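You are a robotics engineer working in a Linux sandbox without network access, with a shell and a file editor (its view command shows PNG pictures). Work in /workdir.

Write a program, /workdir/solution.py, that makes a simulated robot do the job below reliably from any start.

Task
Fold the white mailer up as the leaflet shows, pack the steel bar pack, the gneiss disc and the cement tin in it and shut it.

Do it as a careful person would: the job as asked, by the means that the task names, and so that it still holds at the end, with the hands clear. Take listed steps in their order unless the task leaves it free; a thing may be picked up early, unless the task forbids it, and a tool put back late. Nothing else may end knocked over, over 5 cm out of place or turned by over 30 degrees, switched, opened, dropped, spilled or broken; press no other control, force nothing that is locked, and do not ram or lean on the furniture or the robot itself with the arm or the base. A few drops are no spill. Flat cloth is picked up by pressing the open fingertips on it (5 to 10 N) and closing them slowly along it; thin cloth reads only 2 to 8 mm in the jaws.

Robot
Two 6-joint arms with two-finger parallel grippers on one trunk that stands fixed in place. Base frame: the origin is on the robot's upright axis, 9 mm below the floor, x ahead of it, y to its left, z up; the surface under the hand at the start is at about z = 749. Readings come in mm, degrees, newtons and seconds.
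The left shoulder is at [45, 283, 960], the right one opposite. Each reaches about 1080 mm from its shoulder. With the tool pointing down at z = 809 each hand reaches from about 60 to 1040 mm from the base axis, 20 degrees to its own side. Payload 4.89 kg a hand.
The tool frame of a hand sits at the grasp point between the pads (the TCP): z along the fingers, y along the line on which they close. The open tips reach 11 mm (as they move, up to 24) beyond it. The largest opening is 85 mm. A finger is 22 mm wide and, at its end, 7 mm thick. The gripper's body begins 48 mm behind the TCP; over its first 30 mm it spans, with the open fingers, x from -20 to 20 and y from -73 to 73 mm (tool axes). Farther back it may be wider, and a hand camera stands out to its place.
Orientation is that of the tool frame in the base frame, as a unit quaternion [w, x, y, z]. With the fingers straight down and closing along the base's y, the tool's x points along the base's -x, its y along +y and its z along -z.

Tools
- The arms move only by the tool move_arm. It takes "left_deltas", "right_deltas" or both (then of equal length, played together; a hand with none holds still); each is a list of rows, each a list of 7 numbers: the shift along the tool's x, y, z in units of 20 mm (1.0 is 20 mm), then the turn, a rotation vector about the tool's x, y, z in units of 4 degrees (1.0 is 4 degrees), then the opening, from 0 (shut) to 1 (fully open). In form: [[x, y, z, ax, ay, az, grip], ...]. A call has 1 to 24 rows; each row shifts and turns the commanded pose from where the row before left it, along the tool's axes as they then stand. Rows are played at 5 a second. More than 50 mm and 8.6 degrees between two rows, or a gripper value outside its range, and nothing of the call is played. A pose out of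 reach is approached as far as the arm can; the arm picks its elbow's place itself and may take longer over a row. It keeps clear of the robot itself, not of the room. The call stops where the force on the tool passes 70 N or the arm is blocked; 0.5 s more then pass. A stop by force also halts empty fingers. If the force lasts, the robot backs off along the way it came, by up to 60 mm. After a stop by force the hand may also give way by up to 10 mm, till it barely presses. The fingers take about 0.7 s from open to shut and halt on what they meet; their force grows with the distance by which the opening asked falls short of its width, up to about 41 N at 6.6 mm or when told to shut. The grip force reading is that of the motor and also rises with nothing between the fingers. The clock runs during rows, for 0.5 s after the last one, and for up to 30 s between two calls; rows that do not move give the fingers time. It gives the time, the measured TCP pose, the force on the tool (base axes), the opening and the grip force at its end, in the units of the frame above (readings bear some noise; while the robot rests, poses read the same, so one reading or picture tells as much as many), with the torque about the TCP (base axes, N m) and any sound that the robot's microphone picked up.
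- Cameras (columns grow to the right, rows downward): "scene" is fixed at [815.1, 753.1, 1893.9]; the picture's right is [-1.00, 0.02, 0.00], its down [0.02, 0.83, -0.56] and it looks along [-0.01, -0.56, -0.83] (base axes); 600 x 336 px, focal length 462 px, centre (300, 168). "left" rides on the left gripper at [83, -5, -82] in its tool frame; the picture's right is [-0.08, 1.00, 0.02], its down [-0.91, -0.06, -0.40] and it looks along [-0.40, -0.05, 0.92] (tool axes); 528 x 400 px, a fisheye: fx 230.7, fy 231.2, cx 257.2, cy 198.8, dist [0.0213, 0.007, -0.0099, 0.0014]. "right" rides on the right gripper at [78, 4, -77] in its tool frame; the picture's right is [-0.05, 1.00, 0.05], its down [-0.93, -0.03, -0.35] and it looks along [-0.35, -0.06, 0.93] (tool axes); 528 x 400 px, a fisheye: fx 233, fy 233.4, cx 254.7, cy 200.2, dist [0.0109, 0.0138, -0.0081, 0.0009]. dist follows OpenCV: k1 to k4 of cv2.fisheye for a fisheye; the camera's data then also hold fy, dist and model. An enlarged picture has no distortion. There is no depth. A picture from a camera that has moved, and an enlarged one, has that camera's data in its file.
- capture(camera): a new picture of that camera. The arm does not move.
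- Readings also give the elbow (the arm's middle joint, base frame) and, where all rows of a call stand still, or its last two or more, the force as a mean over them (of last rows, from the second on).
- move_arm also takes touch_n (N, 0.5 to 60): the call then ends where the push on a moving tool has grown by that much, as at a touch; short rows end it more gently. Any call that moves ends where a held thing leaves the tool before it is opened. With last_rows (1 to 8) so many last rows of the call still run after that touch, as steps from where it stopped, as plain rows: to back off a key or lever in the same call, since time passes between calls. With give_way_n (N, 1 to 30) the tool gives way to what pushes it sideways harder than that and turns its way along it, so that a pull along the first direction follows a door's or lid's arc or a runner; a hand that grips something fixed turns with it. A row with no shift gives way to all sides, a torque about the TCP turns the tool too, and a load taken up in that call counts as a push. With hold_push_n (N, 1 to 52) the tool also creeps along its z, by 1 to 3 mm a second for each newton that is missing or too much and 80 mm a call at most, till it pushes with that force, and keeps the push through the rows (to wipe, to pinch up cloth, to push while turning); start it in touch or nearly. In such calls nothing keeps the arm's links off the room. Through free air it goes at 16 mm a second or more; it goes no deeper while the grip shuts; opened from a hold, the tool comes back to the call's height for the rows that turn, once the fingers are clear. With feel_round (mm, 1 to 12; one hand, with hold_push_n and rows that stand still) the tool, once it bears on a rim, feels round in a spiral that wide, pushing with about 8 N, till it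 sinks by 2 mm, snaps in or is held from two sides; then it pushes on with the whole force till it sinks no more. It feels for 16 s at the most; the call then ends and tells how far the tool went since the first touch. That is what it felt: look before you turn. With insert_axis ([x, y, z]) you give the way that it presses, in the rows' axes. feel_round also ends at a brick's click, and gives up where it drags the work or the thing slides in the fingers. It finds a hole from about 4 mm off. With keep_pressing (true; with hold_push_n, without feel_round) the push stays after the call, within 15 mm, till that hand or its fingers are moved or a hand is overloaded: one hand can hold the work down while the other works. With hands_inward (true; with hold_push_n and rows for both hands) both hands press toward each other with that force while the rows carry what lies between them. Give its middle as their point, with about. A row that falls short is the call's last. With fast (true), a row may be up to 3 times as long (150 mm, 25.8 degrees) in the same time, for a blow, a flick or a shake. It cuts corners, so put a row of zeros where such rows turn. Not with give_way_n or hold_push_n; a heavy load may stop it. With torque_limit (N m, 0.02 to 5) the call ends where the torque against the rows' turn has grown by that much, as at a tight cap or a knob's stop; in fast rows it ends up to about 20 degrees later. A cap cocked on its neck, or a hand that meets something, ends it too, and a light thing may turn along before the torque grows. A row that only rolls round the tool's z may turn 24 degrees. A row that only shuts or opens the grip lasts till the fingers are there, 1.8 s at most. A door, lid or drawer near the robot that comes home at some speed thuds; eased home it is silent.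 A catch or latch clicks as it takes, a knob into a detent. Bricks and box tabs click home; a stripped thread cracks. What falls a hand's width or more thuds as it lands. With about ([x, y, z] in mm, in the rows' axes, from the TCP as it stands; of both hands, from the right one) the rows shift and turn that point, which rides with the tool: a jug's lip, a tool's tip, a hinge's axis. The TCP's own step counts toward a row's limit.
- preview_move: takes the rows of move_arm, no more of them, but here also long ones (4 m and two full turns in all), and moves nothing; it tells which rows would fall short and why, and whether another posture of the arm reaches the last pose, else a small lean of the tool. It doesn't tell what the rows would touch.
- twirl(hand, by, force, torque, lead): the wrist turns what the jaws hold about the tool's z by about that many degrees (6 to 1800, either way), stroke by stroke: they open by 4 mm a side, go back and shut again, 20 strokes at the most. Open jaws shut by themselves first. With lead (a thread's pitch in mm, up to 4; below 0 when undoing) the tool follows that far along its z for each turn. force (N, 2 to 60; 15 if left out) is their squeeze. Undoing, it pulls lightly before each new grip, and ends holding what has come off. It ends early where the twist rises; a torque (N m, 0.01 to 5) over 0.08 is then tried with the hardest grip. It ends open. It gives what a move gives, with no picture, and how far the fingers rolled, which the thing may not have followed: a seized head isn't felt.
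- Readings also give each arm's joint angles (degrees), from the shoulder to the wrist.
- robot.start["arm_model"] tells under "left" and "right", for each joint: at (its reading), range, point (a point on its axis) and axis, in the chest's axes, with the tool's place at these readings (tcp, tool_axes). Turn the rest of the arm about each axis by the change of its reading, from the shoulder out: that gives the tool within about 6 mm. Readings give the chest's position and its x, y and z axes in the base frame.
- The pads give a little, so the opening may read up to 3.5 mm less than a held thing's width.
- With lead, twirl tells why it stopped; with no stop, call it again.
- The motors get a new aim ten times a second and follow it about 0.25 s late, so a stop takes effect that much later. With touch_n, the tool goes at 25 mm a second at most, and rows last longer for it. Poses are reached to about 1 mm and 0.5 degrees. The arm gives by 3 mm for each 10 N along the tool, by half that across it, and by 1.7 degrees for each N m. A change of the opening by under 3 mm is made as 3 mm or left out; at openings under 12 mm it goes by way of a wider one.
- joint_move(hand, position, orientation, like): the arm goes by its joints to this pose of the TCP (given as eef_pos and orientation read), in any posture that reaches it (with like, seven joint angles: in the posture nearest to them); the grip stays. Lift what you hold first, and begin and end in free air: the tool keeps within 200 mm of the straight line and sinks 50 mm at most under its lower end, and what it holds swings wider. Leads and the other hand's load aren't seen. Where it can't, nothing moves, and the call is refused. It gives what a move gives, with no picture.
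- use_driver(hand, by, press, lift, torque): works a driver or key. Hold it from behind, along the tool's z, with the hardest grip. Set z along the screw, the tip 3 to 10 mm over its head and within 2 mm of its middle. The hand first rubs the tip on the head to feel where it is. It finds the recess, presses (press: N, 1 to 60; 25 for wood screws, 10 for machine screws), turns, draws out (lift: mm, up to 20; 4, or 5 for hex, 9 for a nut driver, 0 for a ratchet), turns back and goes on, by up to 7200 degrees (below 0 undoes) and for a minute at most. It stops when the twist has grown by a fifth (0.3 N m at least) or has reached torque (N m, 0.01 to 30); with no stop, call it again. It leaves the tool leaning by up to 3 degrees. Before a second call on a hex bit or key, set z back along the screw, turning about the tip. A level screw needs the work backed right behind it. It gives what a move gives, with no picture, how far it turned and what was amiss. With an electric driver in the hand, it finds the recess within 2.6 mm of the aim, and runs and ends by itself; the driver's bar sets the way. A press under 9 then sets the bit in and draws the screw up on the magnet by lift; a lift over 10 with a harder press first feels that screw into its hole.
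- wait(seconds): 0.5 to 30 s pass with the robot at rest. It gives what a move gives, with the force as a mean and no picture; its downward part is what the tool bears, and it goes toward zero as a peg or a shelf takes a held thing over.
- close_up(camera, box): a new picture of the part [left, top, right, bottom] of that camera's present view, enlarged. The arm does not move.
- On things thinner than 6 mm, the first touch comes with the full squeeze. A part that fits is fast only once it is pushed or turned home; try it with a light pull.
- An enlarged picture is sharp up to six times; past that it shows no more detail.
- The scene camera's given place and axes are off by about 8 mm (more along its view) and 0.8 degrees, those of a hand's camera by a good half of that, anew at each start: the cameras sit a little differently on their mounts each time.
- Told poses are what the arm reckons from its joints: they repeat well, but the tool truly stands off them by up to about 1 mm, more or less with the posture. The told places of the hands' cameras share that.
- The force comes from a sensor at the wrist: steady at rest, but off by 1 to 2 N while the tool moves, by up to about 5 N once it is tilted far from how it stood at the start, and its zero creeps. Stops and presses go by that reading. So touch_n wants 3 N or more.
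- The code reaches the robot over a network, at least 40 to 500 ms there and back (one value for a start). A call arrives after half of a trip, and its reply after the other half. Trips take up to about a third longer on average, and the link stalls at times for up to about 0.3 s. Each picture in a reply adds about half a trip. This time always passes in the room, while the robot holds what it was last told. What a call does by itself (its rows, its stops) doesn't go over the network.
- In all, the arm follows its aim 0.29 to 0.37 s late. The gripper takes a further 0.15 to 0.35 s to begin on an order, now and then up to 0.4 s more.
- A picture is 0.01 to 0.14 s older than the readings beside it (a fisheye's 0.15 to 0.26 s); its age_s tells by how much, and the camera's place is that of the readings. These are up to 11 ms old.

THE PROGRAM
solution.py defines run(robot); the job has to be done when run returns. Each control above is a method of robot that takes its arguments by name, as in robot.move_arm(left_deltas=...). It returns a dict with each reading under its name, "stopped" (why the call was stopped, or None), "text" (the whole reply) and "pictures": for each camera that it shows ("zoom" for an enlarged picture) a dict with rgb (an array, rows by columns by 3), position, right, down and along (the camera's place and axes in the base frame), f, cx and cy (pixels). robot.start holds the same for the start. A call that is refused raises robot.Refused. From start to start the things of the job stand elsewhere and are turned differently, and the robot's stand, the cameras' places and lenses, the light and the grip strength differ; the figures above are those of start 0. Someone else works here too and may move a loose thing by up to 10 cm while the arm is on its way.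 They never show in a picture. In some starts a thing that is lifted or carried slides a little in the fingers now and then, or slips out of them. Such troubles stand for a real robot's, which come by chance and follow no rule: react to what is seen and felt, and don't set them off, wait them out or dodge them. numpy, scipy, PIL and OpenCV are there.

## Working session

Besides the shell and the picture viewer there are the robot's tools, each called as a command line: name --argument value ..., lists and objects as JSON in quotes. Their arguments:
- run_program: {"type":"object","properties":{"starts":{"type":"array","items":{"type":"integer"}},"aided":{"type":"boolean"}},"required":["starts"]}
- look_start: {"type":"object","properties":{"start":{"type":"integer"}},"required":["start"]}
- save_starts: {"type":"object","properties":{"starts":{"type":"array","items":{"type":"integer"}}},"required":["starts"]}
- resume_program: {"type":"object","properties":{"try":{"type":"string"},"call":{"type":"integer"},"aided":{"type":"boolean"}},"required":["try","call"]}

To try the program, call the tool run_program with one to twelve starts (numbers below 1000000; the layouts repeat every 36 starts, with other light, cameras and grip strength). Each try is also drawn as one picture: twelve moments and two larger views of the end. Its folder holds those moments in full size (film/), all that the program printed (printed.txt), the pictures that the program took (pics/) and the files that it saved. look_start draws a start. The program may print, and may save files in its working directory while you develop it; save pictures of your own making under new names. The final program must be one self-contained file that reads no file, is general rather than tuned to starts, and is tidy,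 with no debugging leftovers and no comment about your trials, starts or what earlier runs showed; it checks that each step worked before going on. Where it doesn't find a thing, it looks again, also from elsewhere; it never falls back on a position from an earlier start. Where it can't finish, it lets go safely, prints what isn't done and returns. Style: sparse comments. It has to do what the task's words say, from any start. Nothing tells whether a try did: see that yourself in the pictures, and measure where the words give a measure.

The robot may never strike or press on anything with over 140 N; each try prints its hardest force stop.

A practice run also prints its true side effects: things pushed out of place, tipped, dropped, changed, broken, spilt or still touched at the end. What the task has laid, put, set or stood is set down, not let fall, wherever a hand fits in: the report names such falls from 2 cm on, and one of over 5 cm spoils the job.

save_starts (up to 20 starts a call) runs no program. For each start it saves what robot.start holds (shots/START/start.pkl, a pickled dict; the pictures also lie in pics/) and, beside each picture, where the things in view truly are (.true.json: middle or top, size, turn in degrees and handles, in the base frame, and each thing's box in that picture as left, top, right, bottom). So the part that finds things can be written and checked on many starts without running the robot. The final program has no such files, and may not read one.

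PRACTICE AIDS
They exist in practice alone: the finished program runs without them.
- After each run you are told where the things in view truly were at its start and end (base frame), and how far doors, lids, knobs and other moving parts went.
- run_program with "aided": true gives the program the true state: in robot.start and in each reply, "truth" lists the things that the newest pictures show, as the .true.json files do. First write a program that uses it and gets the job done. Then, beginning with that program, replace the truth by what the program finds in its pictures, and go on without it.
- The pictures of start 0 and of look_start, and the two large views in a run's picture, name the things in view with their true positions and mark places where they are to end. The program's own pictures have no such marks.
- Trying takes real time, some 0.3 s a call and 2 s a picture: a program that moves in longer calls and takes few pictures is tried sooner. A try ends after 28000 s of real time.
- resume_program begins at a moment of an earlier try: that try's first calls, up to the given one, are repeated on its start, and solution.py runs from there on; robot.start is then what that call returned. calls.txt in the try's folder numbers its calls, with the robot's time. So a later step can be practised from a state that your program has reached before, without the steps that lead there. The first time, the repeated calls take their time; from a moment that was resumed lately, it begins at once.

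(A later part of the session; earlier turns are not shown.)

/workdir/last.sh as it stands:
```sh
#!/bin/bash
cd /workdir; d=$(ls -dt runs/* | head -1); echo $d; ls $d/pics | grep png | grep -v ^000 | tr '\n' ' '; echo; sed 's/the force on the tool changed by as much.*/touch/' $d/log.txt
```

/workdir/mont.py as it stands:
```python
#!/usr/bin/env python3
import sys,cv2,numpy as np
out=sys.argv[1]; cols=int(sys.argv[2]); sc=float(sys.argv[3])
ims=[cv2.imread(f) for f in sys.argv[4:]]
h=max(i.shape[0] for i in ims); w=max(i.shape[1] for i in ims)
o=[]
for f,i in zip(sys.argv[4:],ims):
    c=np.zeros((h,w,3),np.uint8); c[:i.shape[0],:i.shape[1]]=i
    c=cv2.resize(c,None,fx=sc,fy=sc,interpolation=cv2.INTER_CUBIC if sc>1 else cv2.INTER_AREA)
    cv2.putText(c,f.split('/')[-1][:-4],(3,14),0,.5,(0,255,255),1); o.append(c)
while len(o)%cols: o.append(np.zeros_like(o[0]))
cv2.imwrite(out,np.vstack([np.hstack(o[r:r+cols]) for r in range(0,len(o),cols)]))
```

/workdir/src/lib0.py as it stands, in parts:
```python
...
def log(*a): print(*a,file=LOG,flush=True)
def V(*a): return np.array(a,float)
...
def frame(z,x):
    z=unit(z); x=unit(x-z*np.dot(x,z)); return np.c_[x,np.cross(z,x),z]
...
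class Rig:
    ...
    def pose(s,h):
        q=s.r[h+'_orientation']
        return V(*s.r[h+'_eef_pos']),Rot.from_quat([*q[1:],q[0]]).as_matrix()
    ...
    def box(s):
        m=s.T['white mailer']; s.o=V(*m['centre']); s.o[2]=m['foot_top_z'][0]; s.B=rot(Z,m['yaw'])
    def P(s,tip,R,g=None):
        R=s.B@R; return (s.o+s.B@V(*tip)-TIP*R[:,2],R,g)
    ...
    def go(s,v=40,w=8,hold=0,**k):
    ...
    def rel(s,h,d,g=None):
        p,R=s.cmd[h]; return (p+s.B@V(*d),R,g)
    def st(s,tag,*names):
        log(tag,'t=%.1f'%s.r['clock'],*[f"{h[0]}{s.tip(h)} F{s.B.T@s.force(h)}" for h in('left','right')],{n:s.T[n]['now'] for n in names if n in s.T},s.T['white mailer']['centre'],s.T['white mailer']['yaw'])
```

```bash
/workdir/last.sh; pip list 2>/dev/null | head -50
```

```text
runs/008_start0
002_left.png 
STOP None
press t=5.4 l[  -9.6 -175.7  120.9] F[-0.5 -0.7 -0.2] r[ 9.9  7.6 -4.3] F[ 7.6 -4.6 32.7] {} [732.0, 113.0, 751.0] -128.0
fold 120 t=10.8 l[-10.2 -48.1  40.9] F[-0.7 -4.8  0.5] r[ 9.2  8.5 -4.6] F[ 5.5 -3.2 33.8] {'front wall': 117.9} [733.0, 113.0, 751.0] -128.0
  release t=14.6 l[ -11.  -110.6   31.3] F[-0.5 -0.7 -0.1] r[ 9.2  8.5 -4.6] F[ 5.4 -2.8 33.9] {'front wall': 60.5} [733.0, 113.0, 751.0] -128.0
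fold 120 t=19.0 l[-10.6 -47.8  40.2] F[-0.4 -4.8  0.1] r[ 9.7  7.8 -4.6] F[ 4.8 -2.7 33.5] {'front wall': 119.2} [733.0, 113.0, 751.0] -128.0
  release t=21.8 l[ -10.5 -111.1   31.6] F[-0.7 -0.6  0.2] r[ 9.6  7.8 -4.6] F[ 4.9 -2.8 33.7] {'front wall': 64.7} [733.0, 113.0, 751.0] -128.0
fold 120 t=26.4 l[-10.6 -47.4  40.1] F[-0.1 -4.5  0.4] r[ 9.6  7.8 -4.6] F[ 4.3 -2.7 33.7] {'front wall': 119.8} [733.0, 113.0, 751.0] -128.0
  release t=29.2 l[ -10.9 -111.3   31.9] F[-1.  -0.7 -0.2] r[ 9.6  7.9 -4.6] F[ 4.5 -2.6 33.4] {'front wall': 67.1} [733.0, 113.0, 751.0] -128.0
fold 120 t=33.8 l[-10.5 -48.   40.3] F[-0.2 -4.5  0.3] r[ 9.6  7.9 -4.6] F[ 4.  -2.4 33.5] {'front wall': 118.8} [733.0, 113.0, 751.0] -128.0
held 10 t=39.5 l[-10.5 -48.   40.3] F[ 0.1 -4.1  0.2] r[ 9.5  8.  -4.6] F[ 3.8 -2.1 33.3] {'front wall': 118.8} [733.0, 113.0, 751.0] -128.0
  release t=42.3 l[ -10.4 -111.2   32.3] F[-0.  -0.3  0.1] r[ 9.4  8.  -4.6] F[ 3.6 -2.2 33.1] {'front wall': 69.4} [733.0, 113.0, 751.0] -128.0
fold 120 t=46.9 l[-10.7 -48.1  39.9] F[-0.3 -4.4  0.6] r[ 9.4  8.  -4.6] F[ 3.6 -2.1 33.1] {'front wall': 118.9} [733.0, 113.0, 751.0] -128.0
held 19 t=57.5 l[-10.7 -48.   39.9] F[-0.6 -3.9  1. ] r[ 9.1  8.4 -4.6] F[ 2.8 -1.8 32.9] {'front wall': 118.9} [734.0, 113.0, 751.0] -128.0
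  release t=60.3 l[ -10.5 -111.2   32. ] F[-0.1 -0.2 -0.1] r[ 9.1  8.3 -4.5] F[ 3.2 -4.1 35.1] {'front wall': 69.7} [734.0, 113.0, 751.0] -128.0
fold 120 t=65.0 l[-10.9 -48.   39.7] F[-0.6 -4.1  1. ] r[ 9.8  7.6 -4.5] F[ 2.8 -4.2 35.1] {'front wall': 119.6} [734.0, 113.0, 751.0] -128.0
held 55 t=95.6 l[-11.  -48.   39.8] F[-1.7 -2.6  2.5] r[ 9.7  7.9 -4.6] F[ 3.1 -3.4 35. ] {'front wall': 119.4} [734.0, 113.0, 751.0] -128.0
  release t=98.4 l[ -10.4 -111.3   31.6] F[-0.8 -0.4  0.4] r[ 9.7  7.9 -4.7] F[ 3.1 -0.9 35. ] {'front wall': 70.4} [734.0, 113.0, 751.0] -128.0
  wait t=104.0 l[ -10.4 -111.3   31.6] F[-0.6 -0.6  0.3] r[ 9.6  8.  -4.7] F[ 3.  -1.3 34.9] {'front wall': 70.4} [734.0, 113.0, 751.0] -128.0
fold 145 t=108.7 l[-10.9 -32.8  27.9] F[-0.8 -7.7  5.4] r[ 9.7  8.1 -4.7] F[ 2.7 -0.9 34.1] {'front wall': 141.3} [734.0, 113.0, 751.0] -128.0
  release t=111.5 l[ -10.3 -111.7   31.6] F[-0.4 -0.3 -0.3] r[ 9.6  8.  -4.7] F[ 3.  -0.9 35. ] {'front wall': 77.4} [734.0, 113.0, 751.0] -128.0
fold 145 t=116.1 l[-11.  -32.9  27.8] F[-1.  -6.4  6.1] r[ 9.7  8.1 -4.7] F[ 2.7 -0.5 34.5] {'front wall': 141.3} [734.0, 113.0, 751.0] -128.0
held 24 t=131.7 l[-11.1 -32.6  27.7] F[-1.3 -5.7  6.2] r[ 9.7  8.2 -4.7] F[ 2.9 -0.4 34.3] {'front wall': 141.5} [734.0, 113.0, 751.0] -128.0
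  release t=134.5 l[ -10.7 -112.2   32.1] F[-0.5 -0.2 -0.2] r[ 9.6  8.2 -4.7] F[ 3.4 -0.5 34.5] {'front wall': 84.3} [734.0, 113.0, 751.0] -128.0
fold 165 t=139.1 l[-11.  -28.8  21.5] F[  1.9 -18.2  26.7] r[ 9.8  8.2 -4.7] F[ 2.9 -0.5 35.3] {'front wall': 152.4} [734.0, 113.0, 751.0] -128.0
  release t=142.0 l[ -10.  -112.2   32.1] F[-0.2 -0.3 -0.2] r[ 9.8  8.  -4.7] F[ 3.3 -1.6 36.7] {'front wall': 88.2} [734.0, 113.0, 751.0] -128.0
245.0578010082245
```

```bash
cd /workdir
cat > src/e1.py <<'E'
def boxat(cam,p,hw):
    d=p-cam['position']; z=d@cam['along']; u=cam['cx']+cam['f']*(d@cam['right'])/z; v=cam['cy']+cam['f']*(d@cam['down'])/z; w=cam['f']*hw/z
    return [int(u-w*1.78),int(v-w),int(u+w*1.78),int(v+w)]
def run(robot):
    t0=time.time()
    g=Rig(robot); g.box()
    R=frame(-Z,-Y)
    first=abs(g.o[0]-732)<1
    if first:
        cam=robot.start['pictures']['scene']
        p=cam['position']+cam['along']*1050+cam['right']*100
        z=cam['down']; 
        for x,gr in((-cam['along'],0),(-cam['along'],.7),(cam['right'],0)):
            Rr=frame(z,x)
            g.go(left=[(p,frame(z,cam['right']),gr),(p,Rr,gr)],hold=4); log(g.pose('left')[0],g.r['left_orientation'],g.r['left_grip_width'])
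            robot.close_up(camera='scene',box=boxat(cam,p-z*55,95))
        g.go(left=[(V(500,400,1000),frame(-Z,-X),1)])
        Rc=frame(V(0,-.35,-1),-Y)
        for c in((0,-40),(130,-30),(40,130)):
            g.go(right=[g.P((*c,90),Rc,1)],hold=2); robot.capture(camera='right')
            robot.close_up(camera='right',box=[130,80,390,277])
    RH=frame(V(-.5,0,-1),X)
    g.go(right=[g.P((60,0,100),RH,1),g.P((60,0,2),RH)],left=[g.P((-130,-30,100),R,0),g.P((-130,-30,8),R)])
    g.go(right=[g.rel('right',(0,0,0))],hold=2,hold_push_n=45,keep_pressing=True,insert_axis=list(RH.T@-Z)); g.st('press')
    g.go(left=[g.rel('left',(0,0,0))],hold=2,hold_push_n=12); g.st('p')
    g.go(left=[g.rel('left',(0,0,-3))],hold=2); g.st('p')
    for i in range(3):
        g.go(left=[g.rel('left',(-5,0,0))],v=2); g.st('drag')
    g.go(right=[g.rel('right',(0,0,30))]); g.st('free')
    for i in range(3):
        g.go(left=[g.rel('left',(-5,0,0))],v=2); g.st('slide')
    log(t0,time.time())
E
cat src/lib0.py src/e1.py > solution.py
```

```text
(no output)
```

run_program --starts '[0,1,3]' --aided true

```text
start 0: the program ran to its end; ended at 46 s after 28 calls; force stops 0; side effects: sp box left side is still touched; picture: runs/009_start0/film.png
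truly, at the start (base frame, mm): white mailer middle [732.0, 113.0, 751.0], turned -128.0 degrees; steel bar pack middle [1037.0, 122.0, 758.0], turned 152.0 degrees; white mailer inside top [735.0, 111.0, 752.0], turned -128.0 degrees; gneiss disc middle [630.0, -230.0, 759.0], turned 66.0 degrees; cement tin middle [521.0, -98.0, 758.0], turned 52.0 degrees; white mailer front wall middle [659.0, 170.0, 751.0], turned to 0.0 degrees (shut 90.0, open 0.0); white mailer right front ear middle [582.0, 69.0, 751.0], turned to -0.0 degrees (shut 90.0, open 0.0); white mailer right inner wall middle [607.0, -48.0, 751.0], turned to 0.0 degrees (shut 90.0, open 0.0); white mailer right wall top middle [628.0, -21.0, 751.0], turned to 0.0 degrees (shut 90.0, open 0.0); white mailer left front ear middle [737.0, 270.0, 751.0], turned to -0.0 degrees (shut 90.0, open 0.0); white mailer right outer wall middle [649.0, 7.0, 751.0], turned to 0.0 degrees (shut 90.0, open 0.0); white mailer right back ear middle [727.0, -43.0, 751.0], turned to 0.0 degrees (shut 90.0, open 0.0); white mailer left outer wall middle [815.0, 220.0, 751.0], turned to 0.0 degrees (shut 90.0, open 0.0); white mailer right lid wing middle [808.0, -91.0, 751.0], turned to 0.0 degrees (shut 90.0, open 0.0); white mailer left wall top middle [836.0, 248.0, 751.0], turned to 0.0 degrees (shut 90.0, open 0.0); white mailer back wall middle [806.0, 56.0, 751.0], turned to -0.0 degrees (shut 90.0, open 0.0)
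truly, at the end (base frame, mm): white mailer middle [743.0, 126.0, 751.0], turned -128.0 degrees; steel bar pack middle [1037.0, 122.0, 758.0], turned 152.0 degrees; white mailer inside top [746.0, 124.0, 752.0], turned -128.0 degrees; gneiss disc middle [630.0, -230.0, 759.0], turned 66.0 degrees; cement tin middle [521.0, -98.0, 758.0], turned 52.0 degrees; white mailer left outer wall middle [826.0, 233.0, 751.0], turned to -0.0 degrees (shut 90.0, open 0.0); white mailer left wall top middle [847.0, 260.0, 751.0], turned to 0.2 degrees (shut 90.0, open 0.0); white mailer right outer wall middle [660.0, 19.0, 751.0], turned to 0.0 degrees (shut 90.0, open 0.0); white mailer left front ear middle [749.0, 283.0, 751.0], turned to 0.0 degrees (shut 90.0, open 0.0); white mailer left inner wall middle [868.0, 287.0, 751.0], turned to -0.0 degrees (shut 90.0, open 0.0); white mailer right wall top middle [639.0, -8.0, 751.0], turned to 0.0 degrees (shut 90.0, open 0.0); white mailer right front ear middle [593.0, 82.0, 751.0], turned to 0.0 degrees (shut 90.0, open 0.0); white mailer right back ear middle [737.0, -31.0, 751.0], turned to 0.0 degrees (shut 90.0, open 0.0); white mailer right inner wall middle [618.0, -35.0, 751.0], turned to -0.0 degrees (shut 90.0, open 0.0); white mailer left back ear middle [894.0, 170.0, 751.0], turned to 0.0 degrees (shut 90.0, open 0.0); white mailer front wall middle [670.0, 183.0, 751.0], turned to 0.0 degrees (shut 90.0, open 0.0)
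truly, parts that move: white mailer front wall turns from 90 (shut) to 0 (open) degrees: 0 at the start, 0 to 0 on the way, 0 at the end; white mailer right front ear turns from 90 (shut) to 0 (open) degrees: -0 at the start, -0 to -0 on the way, 0 at the end; white mailer right inner wall turns from 90 (shut) to 0 (open) degrees: 0 at the start, 0 to 0 on the way, -0 at the end; white mailer right wall top turns from 90 (shut) to 0 (open) degrees: 0 at the start, 0 to 0 on the way, 0 at the end; white mailer left front ear turns from 90 (shut) to 0 (open) degrees: -0 at the start, -0 to -0 on the way, 0 at the end; white mailer right outer wall turns from 90 (shut) to 0 (open) degrees: 0 at the start, 0 to 0 on the way, 0 at the end; white mailer right back ear turns from 90 (shut) to 0 (open) degrees: 0 at the start, 0 to 0 on the way, 0 at the end; white mailer left outer wall turns from 90 (shut) to 0 (open) degrees: 0 at the start, 0 to 0 on the way, -0 at the end

start 1: the program ran to its end; ended at 20 s after 11 calls; force stops 0; side effects: sp box left side is still touched; picture: runs/009_start1/film.png
truly, at the start (base frame, mm): white mailer middle [706.0, 129.0, 745.0], turned -124.0 degrees; steel bar pack middle [457.0, -246.0, 752.0], turned -174.0 degrees; white mailer inside top [710.0, 127.0, 746.0], turned -124.0 degrees; gneiss disc middle [957.0, 282.0, 753.0], turned 22.0 degrees; cement tin middle [787.0, -160.0, 753.0], turned 102.0 degrees; white mailer front wall middle [630.0, 182.0, 745.0], turned to 0.0 degrees (shut 90.0, open 0.0); white mailer left front ear middle [703.0, 286.0, 745.0], turned to -0.0 degrees (shut 90.0, open 0.0); white mailer right front ear middle [559.0, 76.0, 745.0], turned to -0.0 degrees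 (shut 90.0, open 0.0); white mailer right inner wall middle [591.0, -39.0, 745.0], turned to 0.0 degrees (shut 90.0, open 0.0); white mailer left outer wall middle [783.0, 241.0, 745.0], turned to 0.0 degrees (shut 90.0, open 0.0); white mailer right wall top middle [610.0, -11.0, 745.0], turned to 0.0 degrees (shut 90.0, open 0.0); white mailer right outer wall middle [630.0, 18.0, 745.0], turned to 0.0 degrees (shut 90.0, open 0.0); white mailer left wall top middle [802.0, 270.0, 745.0], turned to 0.0 degrees (shut 90.0, open 0.0); white mailer right back ear middle [710.0, -28.0, 745.0], turned to 0.0 degrees (shut 90.0, open 0.0); white mailer left inner wall middle [822.0, 298.0, 745.0], turned to 0.0 degrees (shut 90.0, open 0.0); white mailer right lid wing middle [794.0, -71.0, 745.0], turned to 0.0 degrees (shut 90.0, open 0.0)
truly, at the end (base frame, mm): white mailer middle [716.0, 142.0, 745.0], turned -125.0 degrees; steel bar pack middle [457.0, -246.0, 752.0], turned -174.0 degrees; white mailer inside top [719.0, 140.0, 746.0], turned -125.0 degrees; gneiss disc middle [957.0, 282.0, 753.0], turned 22.0 degrees; cement tin middle [787.0, -160.0, 753.0], turned 102.0 degrees; white mailer left outer wall middle [793.0, 253.0, 745.0], turned to -0.0 degrees (shut 90.0, open 0.0); white mailer left wall top middle [812.0, 282.0, 745.0], turned to 0.2 degrees (shut 90.0, open 0.0); white mailer right outer wall middle [639.0, 31.0, 745.0], turned to 0.0 degrees (shut 90.0, open 0.0); white mailer left front ear middle [713.0, 299.0, 745.0], turned to 0.0 degrees (shut 90.0, open 0.0); white mailer left inner wall middle [832.0, 310.0, 745.0], turned to -0.0 degrees (shut 90.0, open 0.0); white mailer right wall top middle [620.0, 2.0, 745.0], turned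 to 0.0 degrees (shut 90.0, open 0.0); white mailer right back ear middle [719.0, -15.0, 745.0], turned to 0.0 degrees (shut 90.0, open 0.0); white mailer right front ear middle [568.0, 89.0, 745.0], turned to 0.0 degrees (shut 90.0, open 0.0); white mailer right inner wall middle [600.0, -26.0, 745.0], turned to -0.0 degrees (shut 90.0, open 0.0); white mailer left back ear middle [864.0, 195.0, 745.0], turned to 0.0 degrees (shut 90.0, open 0.0); white mailer back wall middle [793.0, 89.0, 745.0], turned to -0.0 degrees (shut 90.0, open 0.0)
truly, parts that move: white mailer front wall turns from 90 (shut) to 0 (open) degrees: 0 at the start, 0 to 0 on the way, 0 at the end; white mailer left front ear turns from 90 (shut) to 0 (open) degrees: -0 at the start, -0 to -0 on the way, 0 at the end; white mailer right front ear turns from 90 (shut) to 0 (open) degrees: -0 at the start, -0 to -0 on the way, 0 at the end; white mailer right inner wall turns from 90 (shut) to 0 (open) degrees: 0 at the start, 0 to 0 on the way, -0 at the end; white mailer left outer wall turns from 90 (shut) to 0 (open) degrees: 0 at the start, 0 to 0 on the way, -0 at the end; white mailer right wall top turns from 90 (shut) to 0 (open) degrees: 0 at the start, 0 to 0 on the way, 0 at the end; white mailer right outer wall turns from 90 (shut) to 0 (open) degrees: 0 at the start, 0 to 0 on the way, 0 at the end; white mailer left wall top turns from 90 (shut) to 0 (open) degrees: 0 at the start, 0 to 0.2 on the way, 0.2 at the end

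start 3: the program ran to its end; ended at 20 s after 11 calls; force stops 0; side effects: sp box left side is still touched; picture: runs/009_start3/film.png
truly, at the start (base frame, mm): white mailer middle [708.0, 96.0, 736.0], turned -131.0 degrees; steel bar pack middle [419.0, -183.0, 742.0], turned 171.0 degrees; white mailer inside top [711.0, 93.0, 738.0], turned -131.0 degrees; gneiss disc middle [506.0, -109.0, 743.0], turned -150.0 degrees; cement tin middle [865.0, 309.0, 744.0], turned -147.0 degrees; white mailer left front ear middle [723.0, 252.0, 736.0], turned to -0.0 degrees (shut 90.0, open 0.0); white mailer right inner wall middle [574.0, -58.0, 736.0], turned to 0.0 degrees (shut 90.0, open 0.0); white mailer right back ear middle [694.0, -60.0, 736.0], turned to 0.0 degrees (shut 90.0, open 0.0); white mailer right wall top middle [597.0, -32.0, 736.0], turned to 0.0 degrees (shut 90.0, open 0.0); white mailer right lid wing middle [772.0, -113.0, 736.0], turned to 0.0 degrees (shut 90.0, open 0.0); white mailer right outer wall middle [620.0, -6.0, 736.0], turned to 0.0 degrees (shut 90.0, open 0.0); white mailer front wall middle [638.0, 157.0, 736.0], turned to 0.0 degrees (shut 90.0, open 0.0); white mailer left outer wall middle [797.0, 198.0, 736.0], turned to 0.0 degrees (shut 90.0, open 0.0); white mailer left wall top middle [820.0, 224.0, 736.0], turned to 0.0 degrees (shut 90.0, open 0.0); white mailer left inner wall middle [842.0, 250.0, 736.0], turned to 0.0 degrees (shut 90.0, open 0.0); white mailer right front ear middle [555.0, 60.0, 736.0], turned to -0.0 degrees (shut 90.0, open 0.0)
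truly, at the end (base frame, mm): white mailer middle [718.0, 107.0, 736.0], turned -131.0 degrees; steel bar pack middle [419.0, -183.0, 742.0], turned 171.0 degrees; white mailer inside top [721.0, 104.0, 738.0], turned -131.0 degrees; gneiss disc middle [506.0, -109.0, 743.0], turned -150.0 degrees; cement tin middle [873.0, 318.0, 744.0], turned -145.0 degrees; white mailer left outer wall middle [807.0, 208.0, 736.0], turned to -0.0 degrees (shut 90.0, open 0.0); white mailer left wall top middle [830.0, 234.0, 736.0], turned to 0.2 degrees (shut 90.0, open 0.0); white mailer right outer wall middle [629.0, 6.0, 736.0], turned to -0.0 degrees (shut 90.0, open 0.0); white mailer left front ear middle [734.0, 263.0, 736.0], turned to 0.0 degrees (shut 90.0, open 0.0); white mailer left inner wall middle [853.0, 260.0, 736.0], turned to 0.0 degrees (shut 90.0, open 0.0); white mailer right wall top middle [606.0, -21.0, 736.0], turned to 0.0 degrees (shut 90.0, open 0.0); white mailer right back ear middle [702.0, -49.0, 736.0], turned to 0.0 degrees (shut 90.0, open 0.0); white mailer right front ear middle [565.0, 72.0, 736.0], turned to 0.0 degrees (shut 90.0, open 0.0); white mailer right inner wall middle [583.0, -46.0, 736.0], turned to 0.0 degrees (shut 90.0, open 0.0); white mailer left back ear middle [871.0, 142.0, 736.0], turned to 0.0 degrees (shut 90.0, open 0.0); white mailer front wall middle [648.0, 168.0, 736.0], turned to 0.0 degrees (shut 90.0, open 0.0)
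truly, parts that move: white mailer left front ear turns from 90 (shut) to 0 (open) degrees: -0 at the start, -0 to -0 on the way, 0 at the end; white mailer right inner wall turns from 90 (shut) to 0 (open) degrees: 0 at the start, 0 to 0 on the way, 0 at the end; white mailer right back ear turns from 90 (shut) to 0 (open) degrees: 0 at the start, 0 to 0 on the way, 0 at the end; white mailer right wall top turns from 90 (shut) to 0 (open) degrees: 0 at the start, 0 to 0 on the way, 0 at the end; white mailer right lid wing turns from 90 (shut) to 0 (open) degrees: 0 at the start, 0 to 0 on the way, 0 at the end; white mailer right outer wall turns from 90 (shut) to 0 (open) degrees: 0 at the start, 0 to 0 on the way, -0 at the end; white mailer front wall turns from 90 (shut) to 0 (open) degrees: 0 at the start, 0 to 0 on the way, 0 at the end; white mailer left outer wall turns from 90 (shut) to 0 (open) degrees: 0 at the start, 0 to 0 on the way, -0 at the end
```

```bash
cd /workdir; for d in $(ls -d runs/* | tail -3); do echo $d; ls $d/pics | grep png | tr '\n' ' '; cat $d/log.txt; done
```

```text
runs/009_start0
000_left.png 000_right.png 000_scene.png 003_zoom.png 007_zoom.png 010_zoom.png 014_right.png 015_zoom.png 017_right.png 018_zoom.png 020_right.png 022_zoom.png [ 701.9  170.7 1021.8] [-0.33, 0.63, 0.618, 0.335] 0.0
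[ 701.9  170.6 1021.8] [-0.33, 0.631, 0.616, 0.336] 59.7
[ 701.9  170.6 1021.9] [0.006, 0.01, 0.882, 0.47] 0.0
STOP None
press t=33.9 l[-130.1  -29.9    8.3] F[-0.1  0.1  0.7] r[59.4  0.4 -3.9] F[ 5.  -1.5 21.6] {} [732.0, 113.0, 751.0] -128.0
STOP None
p t=35.3 l[-129.6  -30.3    3. ] F[ 3.7 -3.2 13. ] r[59.2  0.5 -4.2] F[ 8.6 -3.6 42.9] {} [732.0, 114.0, 751.0] -128.0
p t=36.7 l[-129.6  -30.2    2.9] F[ 4.3 -4.4 17.2] r[59.2  0.5 -4.1] F[ 7.9 -3.  42.4] {} [732.0, 114.0, 751.0] -128.0
drag t=38.1 l[-130.9  -29.8    3. ] F[11.2 -3.2 19.3] r[59.1  0.5 -4.1] F[ 6.2 -1.3 44.4] {} [732.0, 114.0, 751.0] -128.0
drag t=39.6 l[-135.2  -29.2    2.8] F[14.2 -2.1 18.7] r[59.1  0.5 -4.1] F[ 5.8 -1.1 43.5] {} [732.0, 114.0, 751.0] -128.0
drag t=41.0 l[-141.5  -29.4    3. ] F[13.3 -0.1 18.3] r[59.   0.5 -4.1] F[ 5.8 -1.1 43.8] {} [732.0, 114.0, 751.0] -128.0
free t=42.0 l[-143.6  -29.2    2.8] F[ 9.4 -1.3 20. ] r[60.2 -0.1  2.3] F[-0.5  0.3 -0.3] {} [734.0, 115.0, 751.0] -128.0
slide t=43.5 l[-148.7  -28.7    2.5] F[ 9.2 -0.6 20. ] r[60.1 -0.1  2.6] F[-0.   0.4 -0.3] {} [737.0, 119.0, 751.0] -128.0
slide t=44.9 l[-153.   -27.9    2.7] F[ 9.2 -0.9 19.6] r[60.1 -0.1  2.6] F[-0.1  0.6 -0.1] {} [740.0, 122.0, 751.0] -128.0
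slide t=46.3 l[-158.3  -28.4    2.7] F[ 9.5 -0.  20.3] r[60.1 -0.1  2.6] F[-0.2  0.5 -0.3] {} [743.0, 126.0, 751.0] -128.0
1799137190.9124017 1799137243.1206164
runs/009_start1
000_left.png 000_right.png 000_scene.png STOP None
press t=4.9 l[-129.7  -30.2    8.5] F[ 0.8 -0.2  0.7] r[60.1  0.2 -3.5] F[ 4.3 -3.4 24.8] {} [706.0, 129.0, 745.0] -124.0
STOP None
p t=6.5 l[-128.9  -30.9    2.7] F[ 1.9 -6.3 18.1] r[60.   0.4 -3.6] F[ 7.6 -5.4 43.4] {} [706.0, 129.0, 745.0] -124.0
p t=8.1 l[-128.9  -30.9    2.6] F[ 2.7 -8.2 24.8] r[60.   0.4 -3.6] F[ 7.4 -5.2 43.1] {} [706.0, 129.0, 745.0] -124.0
drag t=9.7 l[-128.9  -30.9    2.6] F[ 15.6 -10.2  27.2] r[60.   0.4 -3.6] F[ 6.6 -4.8 42.7] {} [706.0, 129.0, 745.0] -124.0
drag t=11.3 l[-133.2  -29.5    3. ] F[17.7 -3.9 25. ] r[59.8  0.4 -3.6] F[ 6.3 -4.8 42.9] {} [707.0, 129.0, 745.0] -124.0
drag t=12.9 l[-138.6  -28.9    2.7] F[17.4 -2.6 24.5] r[59.8  0.4 -3.6] F[ 6.  -4.8 42.7] {} [707.0, 129.0, 745.0] -124.0
free t=15.1 l[-140.   -28.5    2.7] F[15.2 -3.6 25.7] r[59.9  0.3  3.6] F[-0.2 -0.6  0.2] {} [707.0, 130.0, 745.0] -124.0
slide t=16.7 l[-145.7  -27.8    2.9] F[15.4 -1.1 25.5] r[59.9  0.4  3.6] F[-0.2 -0.6  0.5] {} [711.0, 134.0, 745.0] -125.0
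slide t=18.3 l[-150.3  -27.6    2.7] F[15.3 -0.3 25.6] r[59.9  0.3  3.6] F[-0.3 -0.4  0.3] {} [713.0, 138.0, 745.0] -125.0
slide t=19.9 l[-155.3  -27.4    2.7] F[14.8  0.4 24.8] r[59.9  0.4  3.6] F[-0.2 -0.6  0.1] {} [716.0, 142.0, 745.0] -125.0
1799137196.6725929 1799137227.3938353
runs/009_start3
000_left.png 000_right.png 000_scene.png STOP None
press t=4.8 l[-129.6  -30.4    8.4] F[-0.3  0.9  0.1] r[60.3  0.1 -5.2] F[ 4.4 -2.5 22. ] {} [708.0, 96.0, 736.0] -131.0
STOP None
p t=6.5 l[-129.2  -30.2    1.5] F[ 2.8 -1.8 15. ] r[60.2  0.2 -5.4] F[ 8.3 -4.2 44.1] {} [708.0, 96.0, 736.0] -131.0
p t=8.1 l[-129.2  -30.2    1.4] F[ 3.9 -3.2 21. ] r[60.2  0.3 -5.4] F[ 7.6 -3.7 43.3] {} [708.0, 96.0, 736.0] -131.0
drag t=9.9 l[-129.3  -30.1    1.4] F[16.4 -4.4 23.1] r[60.1  0.3 -5.4] F[ 6.9 -3.7 43.2] {} [708.0, 96.0, 736.0] -131.0
drag t=11.6 l[-133.6  -29.3    1.2] F[16.3 -3.2 22.9] r[60.1  0.3 -5.4] F[ 6.5 -3.4 42.9] {} [708.0, 96.0, 736.0] -131.0
drag t=13.3 l[-139.9  -28.8    1.2] F[15.1 -2.  21.1] r[60.1  0.3 -5.4] F[ 6.3 -3.1 42.9] {} [708.0, 96.0, 736.0] -131.0
free t=14.6 l[-141.3  -28.8    1.2] F[12.9 -3.7 22.3] r[60.6  0.1  2. ] F[-0.4 -0.3 -0.2] {} [709.0, 97.0, 736.0] -131.0
slide t=16.2 l[-145.2  -28.     1.2] F[15.1 -1.3 23.2] r[61.1 -0.2  2.9] F[-0.1 -0.8  0. ] {} [712.0, 100.0, 736.0] -131.0
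slide t=17.9 l[-150.3  -28.1    1.2] F[14.1 -1.  22.9] r[61.  -0.1  2.8] F[ 0.1 -0.9 -0.3] {} [715.0, 103.0, 736.0] -131.0
slide t=19.6 l[-156.   -27.9    1.3] F[13.8 -2.5 22.8] r[61.1 -0.2  2.9] F[ 0.2 -0.8  0. ] {} [718.0, 107.0, 736.0] -131.0
1799137196.8518336 1799137228.2060196
```

```bash
cd /workdir
d=runs/009_start0/pics; ./mont.py /tmp/m.png 3 1.0 $d/003_zoom.png $d/007_zoom.png $d/010_zoom.png $d/014_right.png $d/018_zoom.png $d/022_zoom.png; cat $d/003_zoom.json; echo; cat $d/018_zoom.json
```

```text
{"position": [815.1, 753.1, 1893.9], "right": [-0.9997, 0.0226, 0.0], "down": [0.0187, 0.8303, -0.557], "along": [-0.0126, -0.5568, -0.8305], "f": 1858.7, "cx": 124.8, "cy": 266.7, "age_s": 0.079}
{"position": [599.7, 56.0, 960.3], "right": [0.6359, 0.7696, -0.059], "down": [0.7716, -0.6358, 0.0232], "along": [-0.0197, -0.0601, -0.998], "f": 383.5, "cx": 250.3, "cy": 313.0, "age_s": 0.174}
```

View /tmp/m.png

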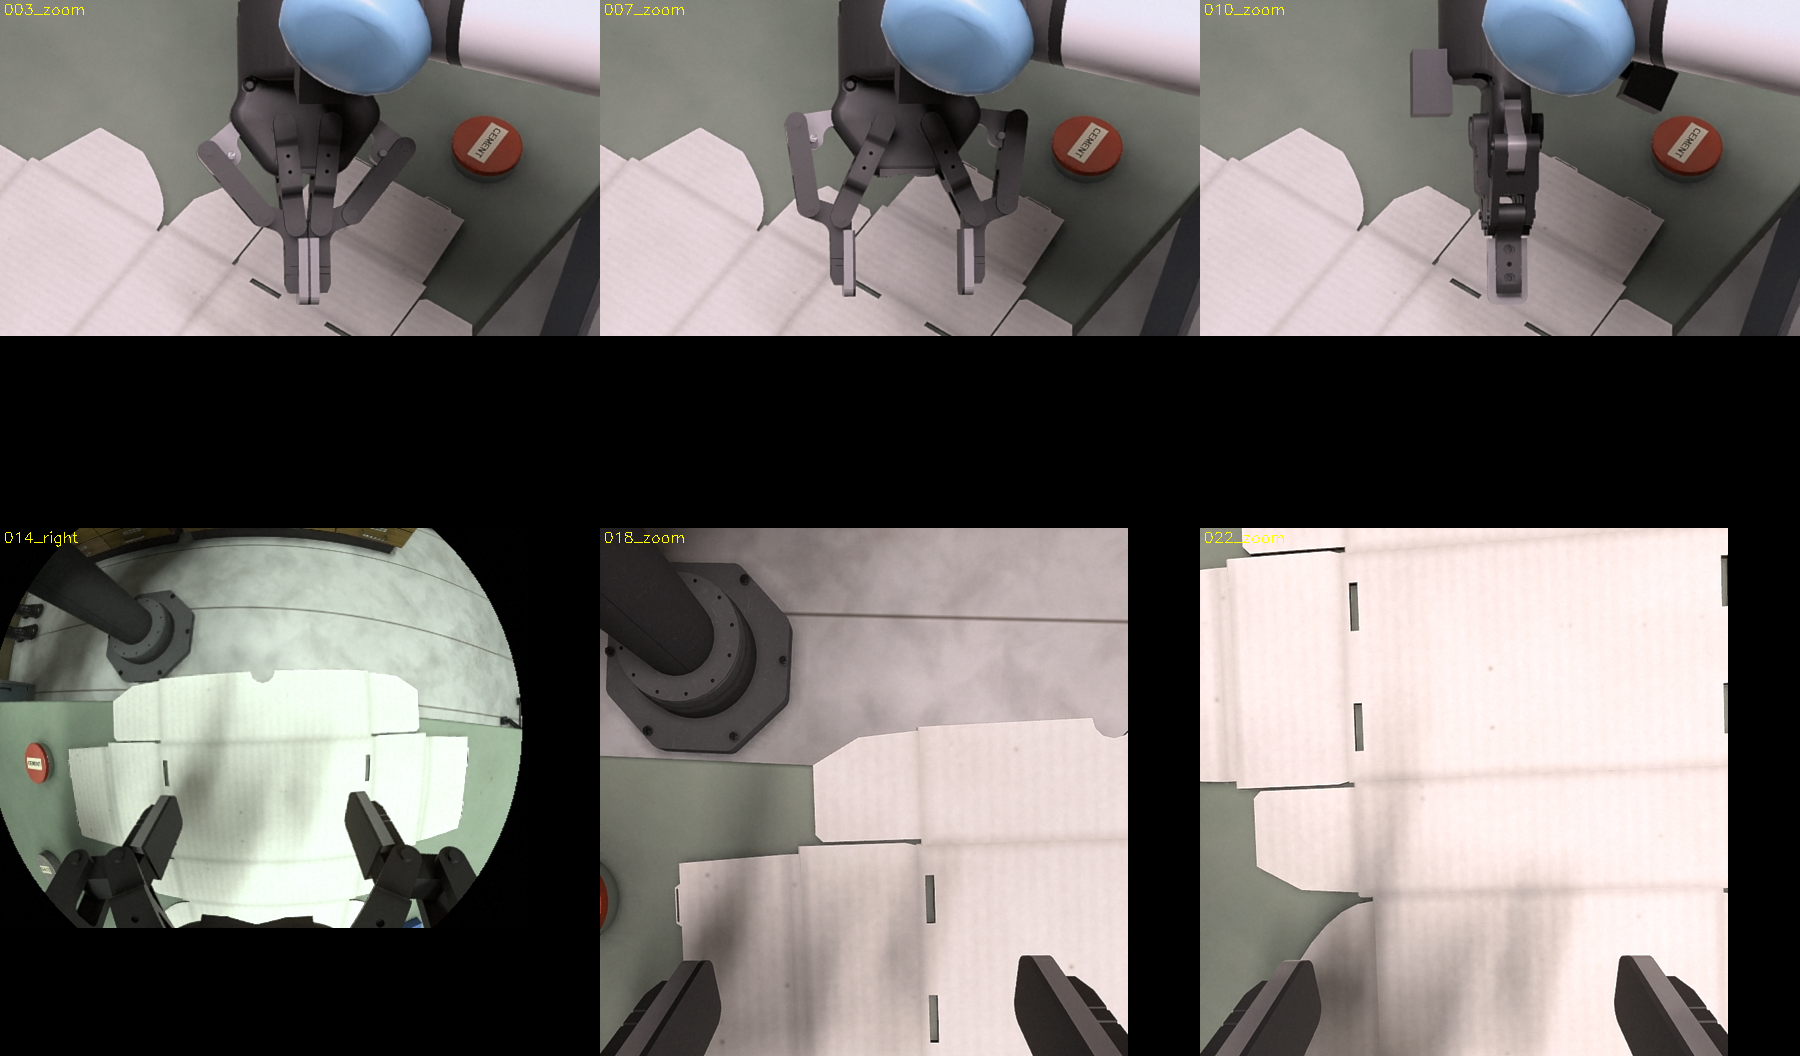

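```bash
cd /workdir; cat > src/off.py <<'E'
"""offline helpers"""
import numpy as np, json, cv2, glob, pickle
def load(f):
    c=json.load(open(f[:-4]+'.json')); c={k:(np.array(v) if isinstance(v,list) else v) for k,v in c.items()}
    c['rgb']=cv2.imread(f)[:,:,::-1].copy(); return c
def project(c,P):
    d=np.asarray(P,float)-c['position']; x,y,z=d@c['right'],d@c['down'],d@c['along']
    if c.get('model')=='fisheye':
        r=np.hypot(x,y)+1e-9; t=np.arctan2(r,z); k=c['dist']; s=t*(1+k[0]*t**2+k[1]*t**4+k[2]*t**6+k[3]*t**8)/r
        s=np.where(t<1.25,s,1e3)
    else: s=1/np.maximum(z,1e-3)
    return np.stack([c['cx']+c['f']*x*s,c['cy']+c.get('fy',c['f'])*y*s],-1)
def warp(c,P):
    u=project(c,P).astype(np.float32); return cv2.remap(c['rgb'],u[...,0],u[...,1],cv2.INTER_LINEAR)
def truth(i):
    T={}
    for f in glob.glob(f'/workdir/shots/{i}/pics/*.true.json'):
        for t in json.load(open(f))['things']: T[t['name']]=t
    return T
def start(i): return pickle.load(open(f'/workdir/shots/{i}/start.pkl','rb'))
E
cat > /tmp/a.py <<'E'
import sys; sys.path.insert(0,'/workdir/src')
from off import *
a=np.radians(-127.7); B=np.array([[np.cos(a),-np.sin(a),0],[np.sin(a),np.cos(a),0],[0,0,1]]); o=np.array([732,113.3,752])
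def rect(f,x0,x1,y0,y1,s):
    c=load(f); X,Y=np.meshgrid(np.arange(x0,x1,1/s),np.arange(y1,y0,-1/s))
    im=warp(c,np.stack([X,Y,0*X],-1)@B.T+o)[:,:,::-1].copy(); ov=im.copy()
    for x in range(x0,x1,10):
        cv2.line(ov,(int((x-x0)*s),0),(int((x-x0)*s),5000),(255,0,0) if x%50 else (0,0,255),1)
        if x%50==0: cv2.putText(im,str(x),(int((x-x0)*s),12),0,.45,(0,0,255))
    for y in range(y0,y1,10):
        cv2.line(ov,(0,int((y1-y)*s)),(5000,int((y1-y)*s)),(255,0,0) if y%50 else (0,0,255),1)
        if y%50==0: cv2.putText(im,str(y),(0,int((y1-y)*s)),0,.45,(0,0,255))
    return cv2.addWeighted(im,.75,ov,.25,0)
cv2.imwrite('/tmp/m.png',np.hstack([rect('runs/009_start0/pics/018_zoom.png',-20,250,-140,110,4),rect('runs/003_start0/pics/006_zoom.png',0,170,70,320,4)]))
ims=[]
for i in range(36):
    s=start(i); T=truth(i); z=T['white mailer']['foot_top_z'][0]
    Y,X=np.meshgrid(np.arange(1100,-700,-6.),np.arange(1600,160,-6.))
    im=warp(s['pictures']['scene'],np.stack([X,Y,0*X+z],-1))[:,:,::-1].copy()
    for y in(420,-420): cv2.circle(im,(int((1100-y)/6),int((1600-60)/6)),int(920/6),(0,255,255),1)
    cv2.putText(im,str(i),(3,15),0,.5,(0,255,0))
    ims.append(im)
cv2.imwrite('/tmp/m1.png',np.vstack([np.hstack(ims[r*6:r*6+6]) for r in range(6)]))
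E
python3 /tmp/a.py
```

```text
(no output)
```

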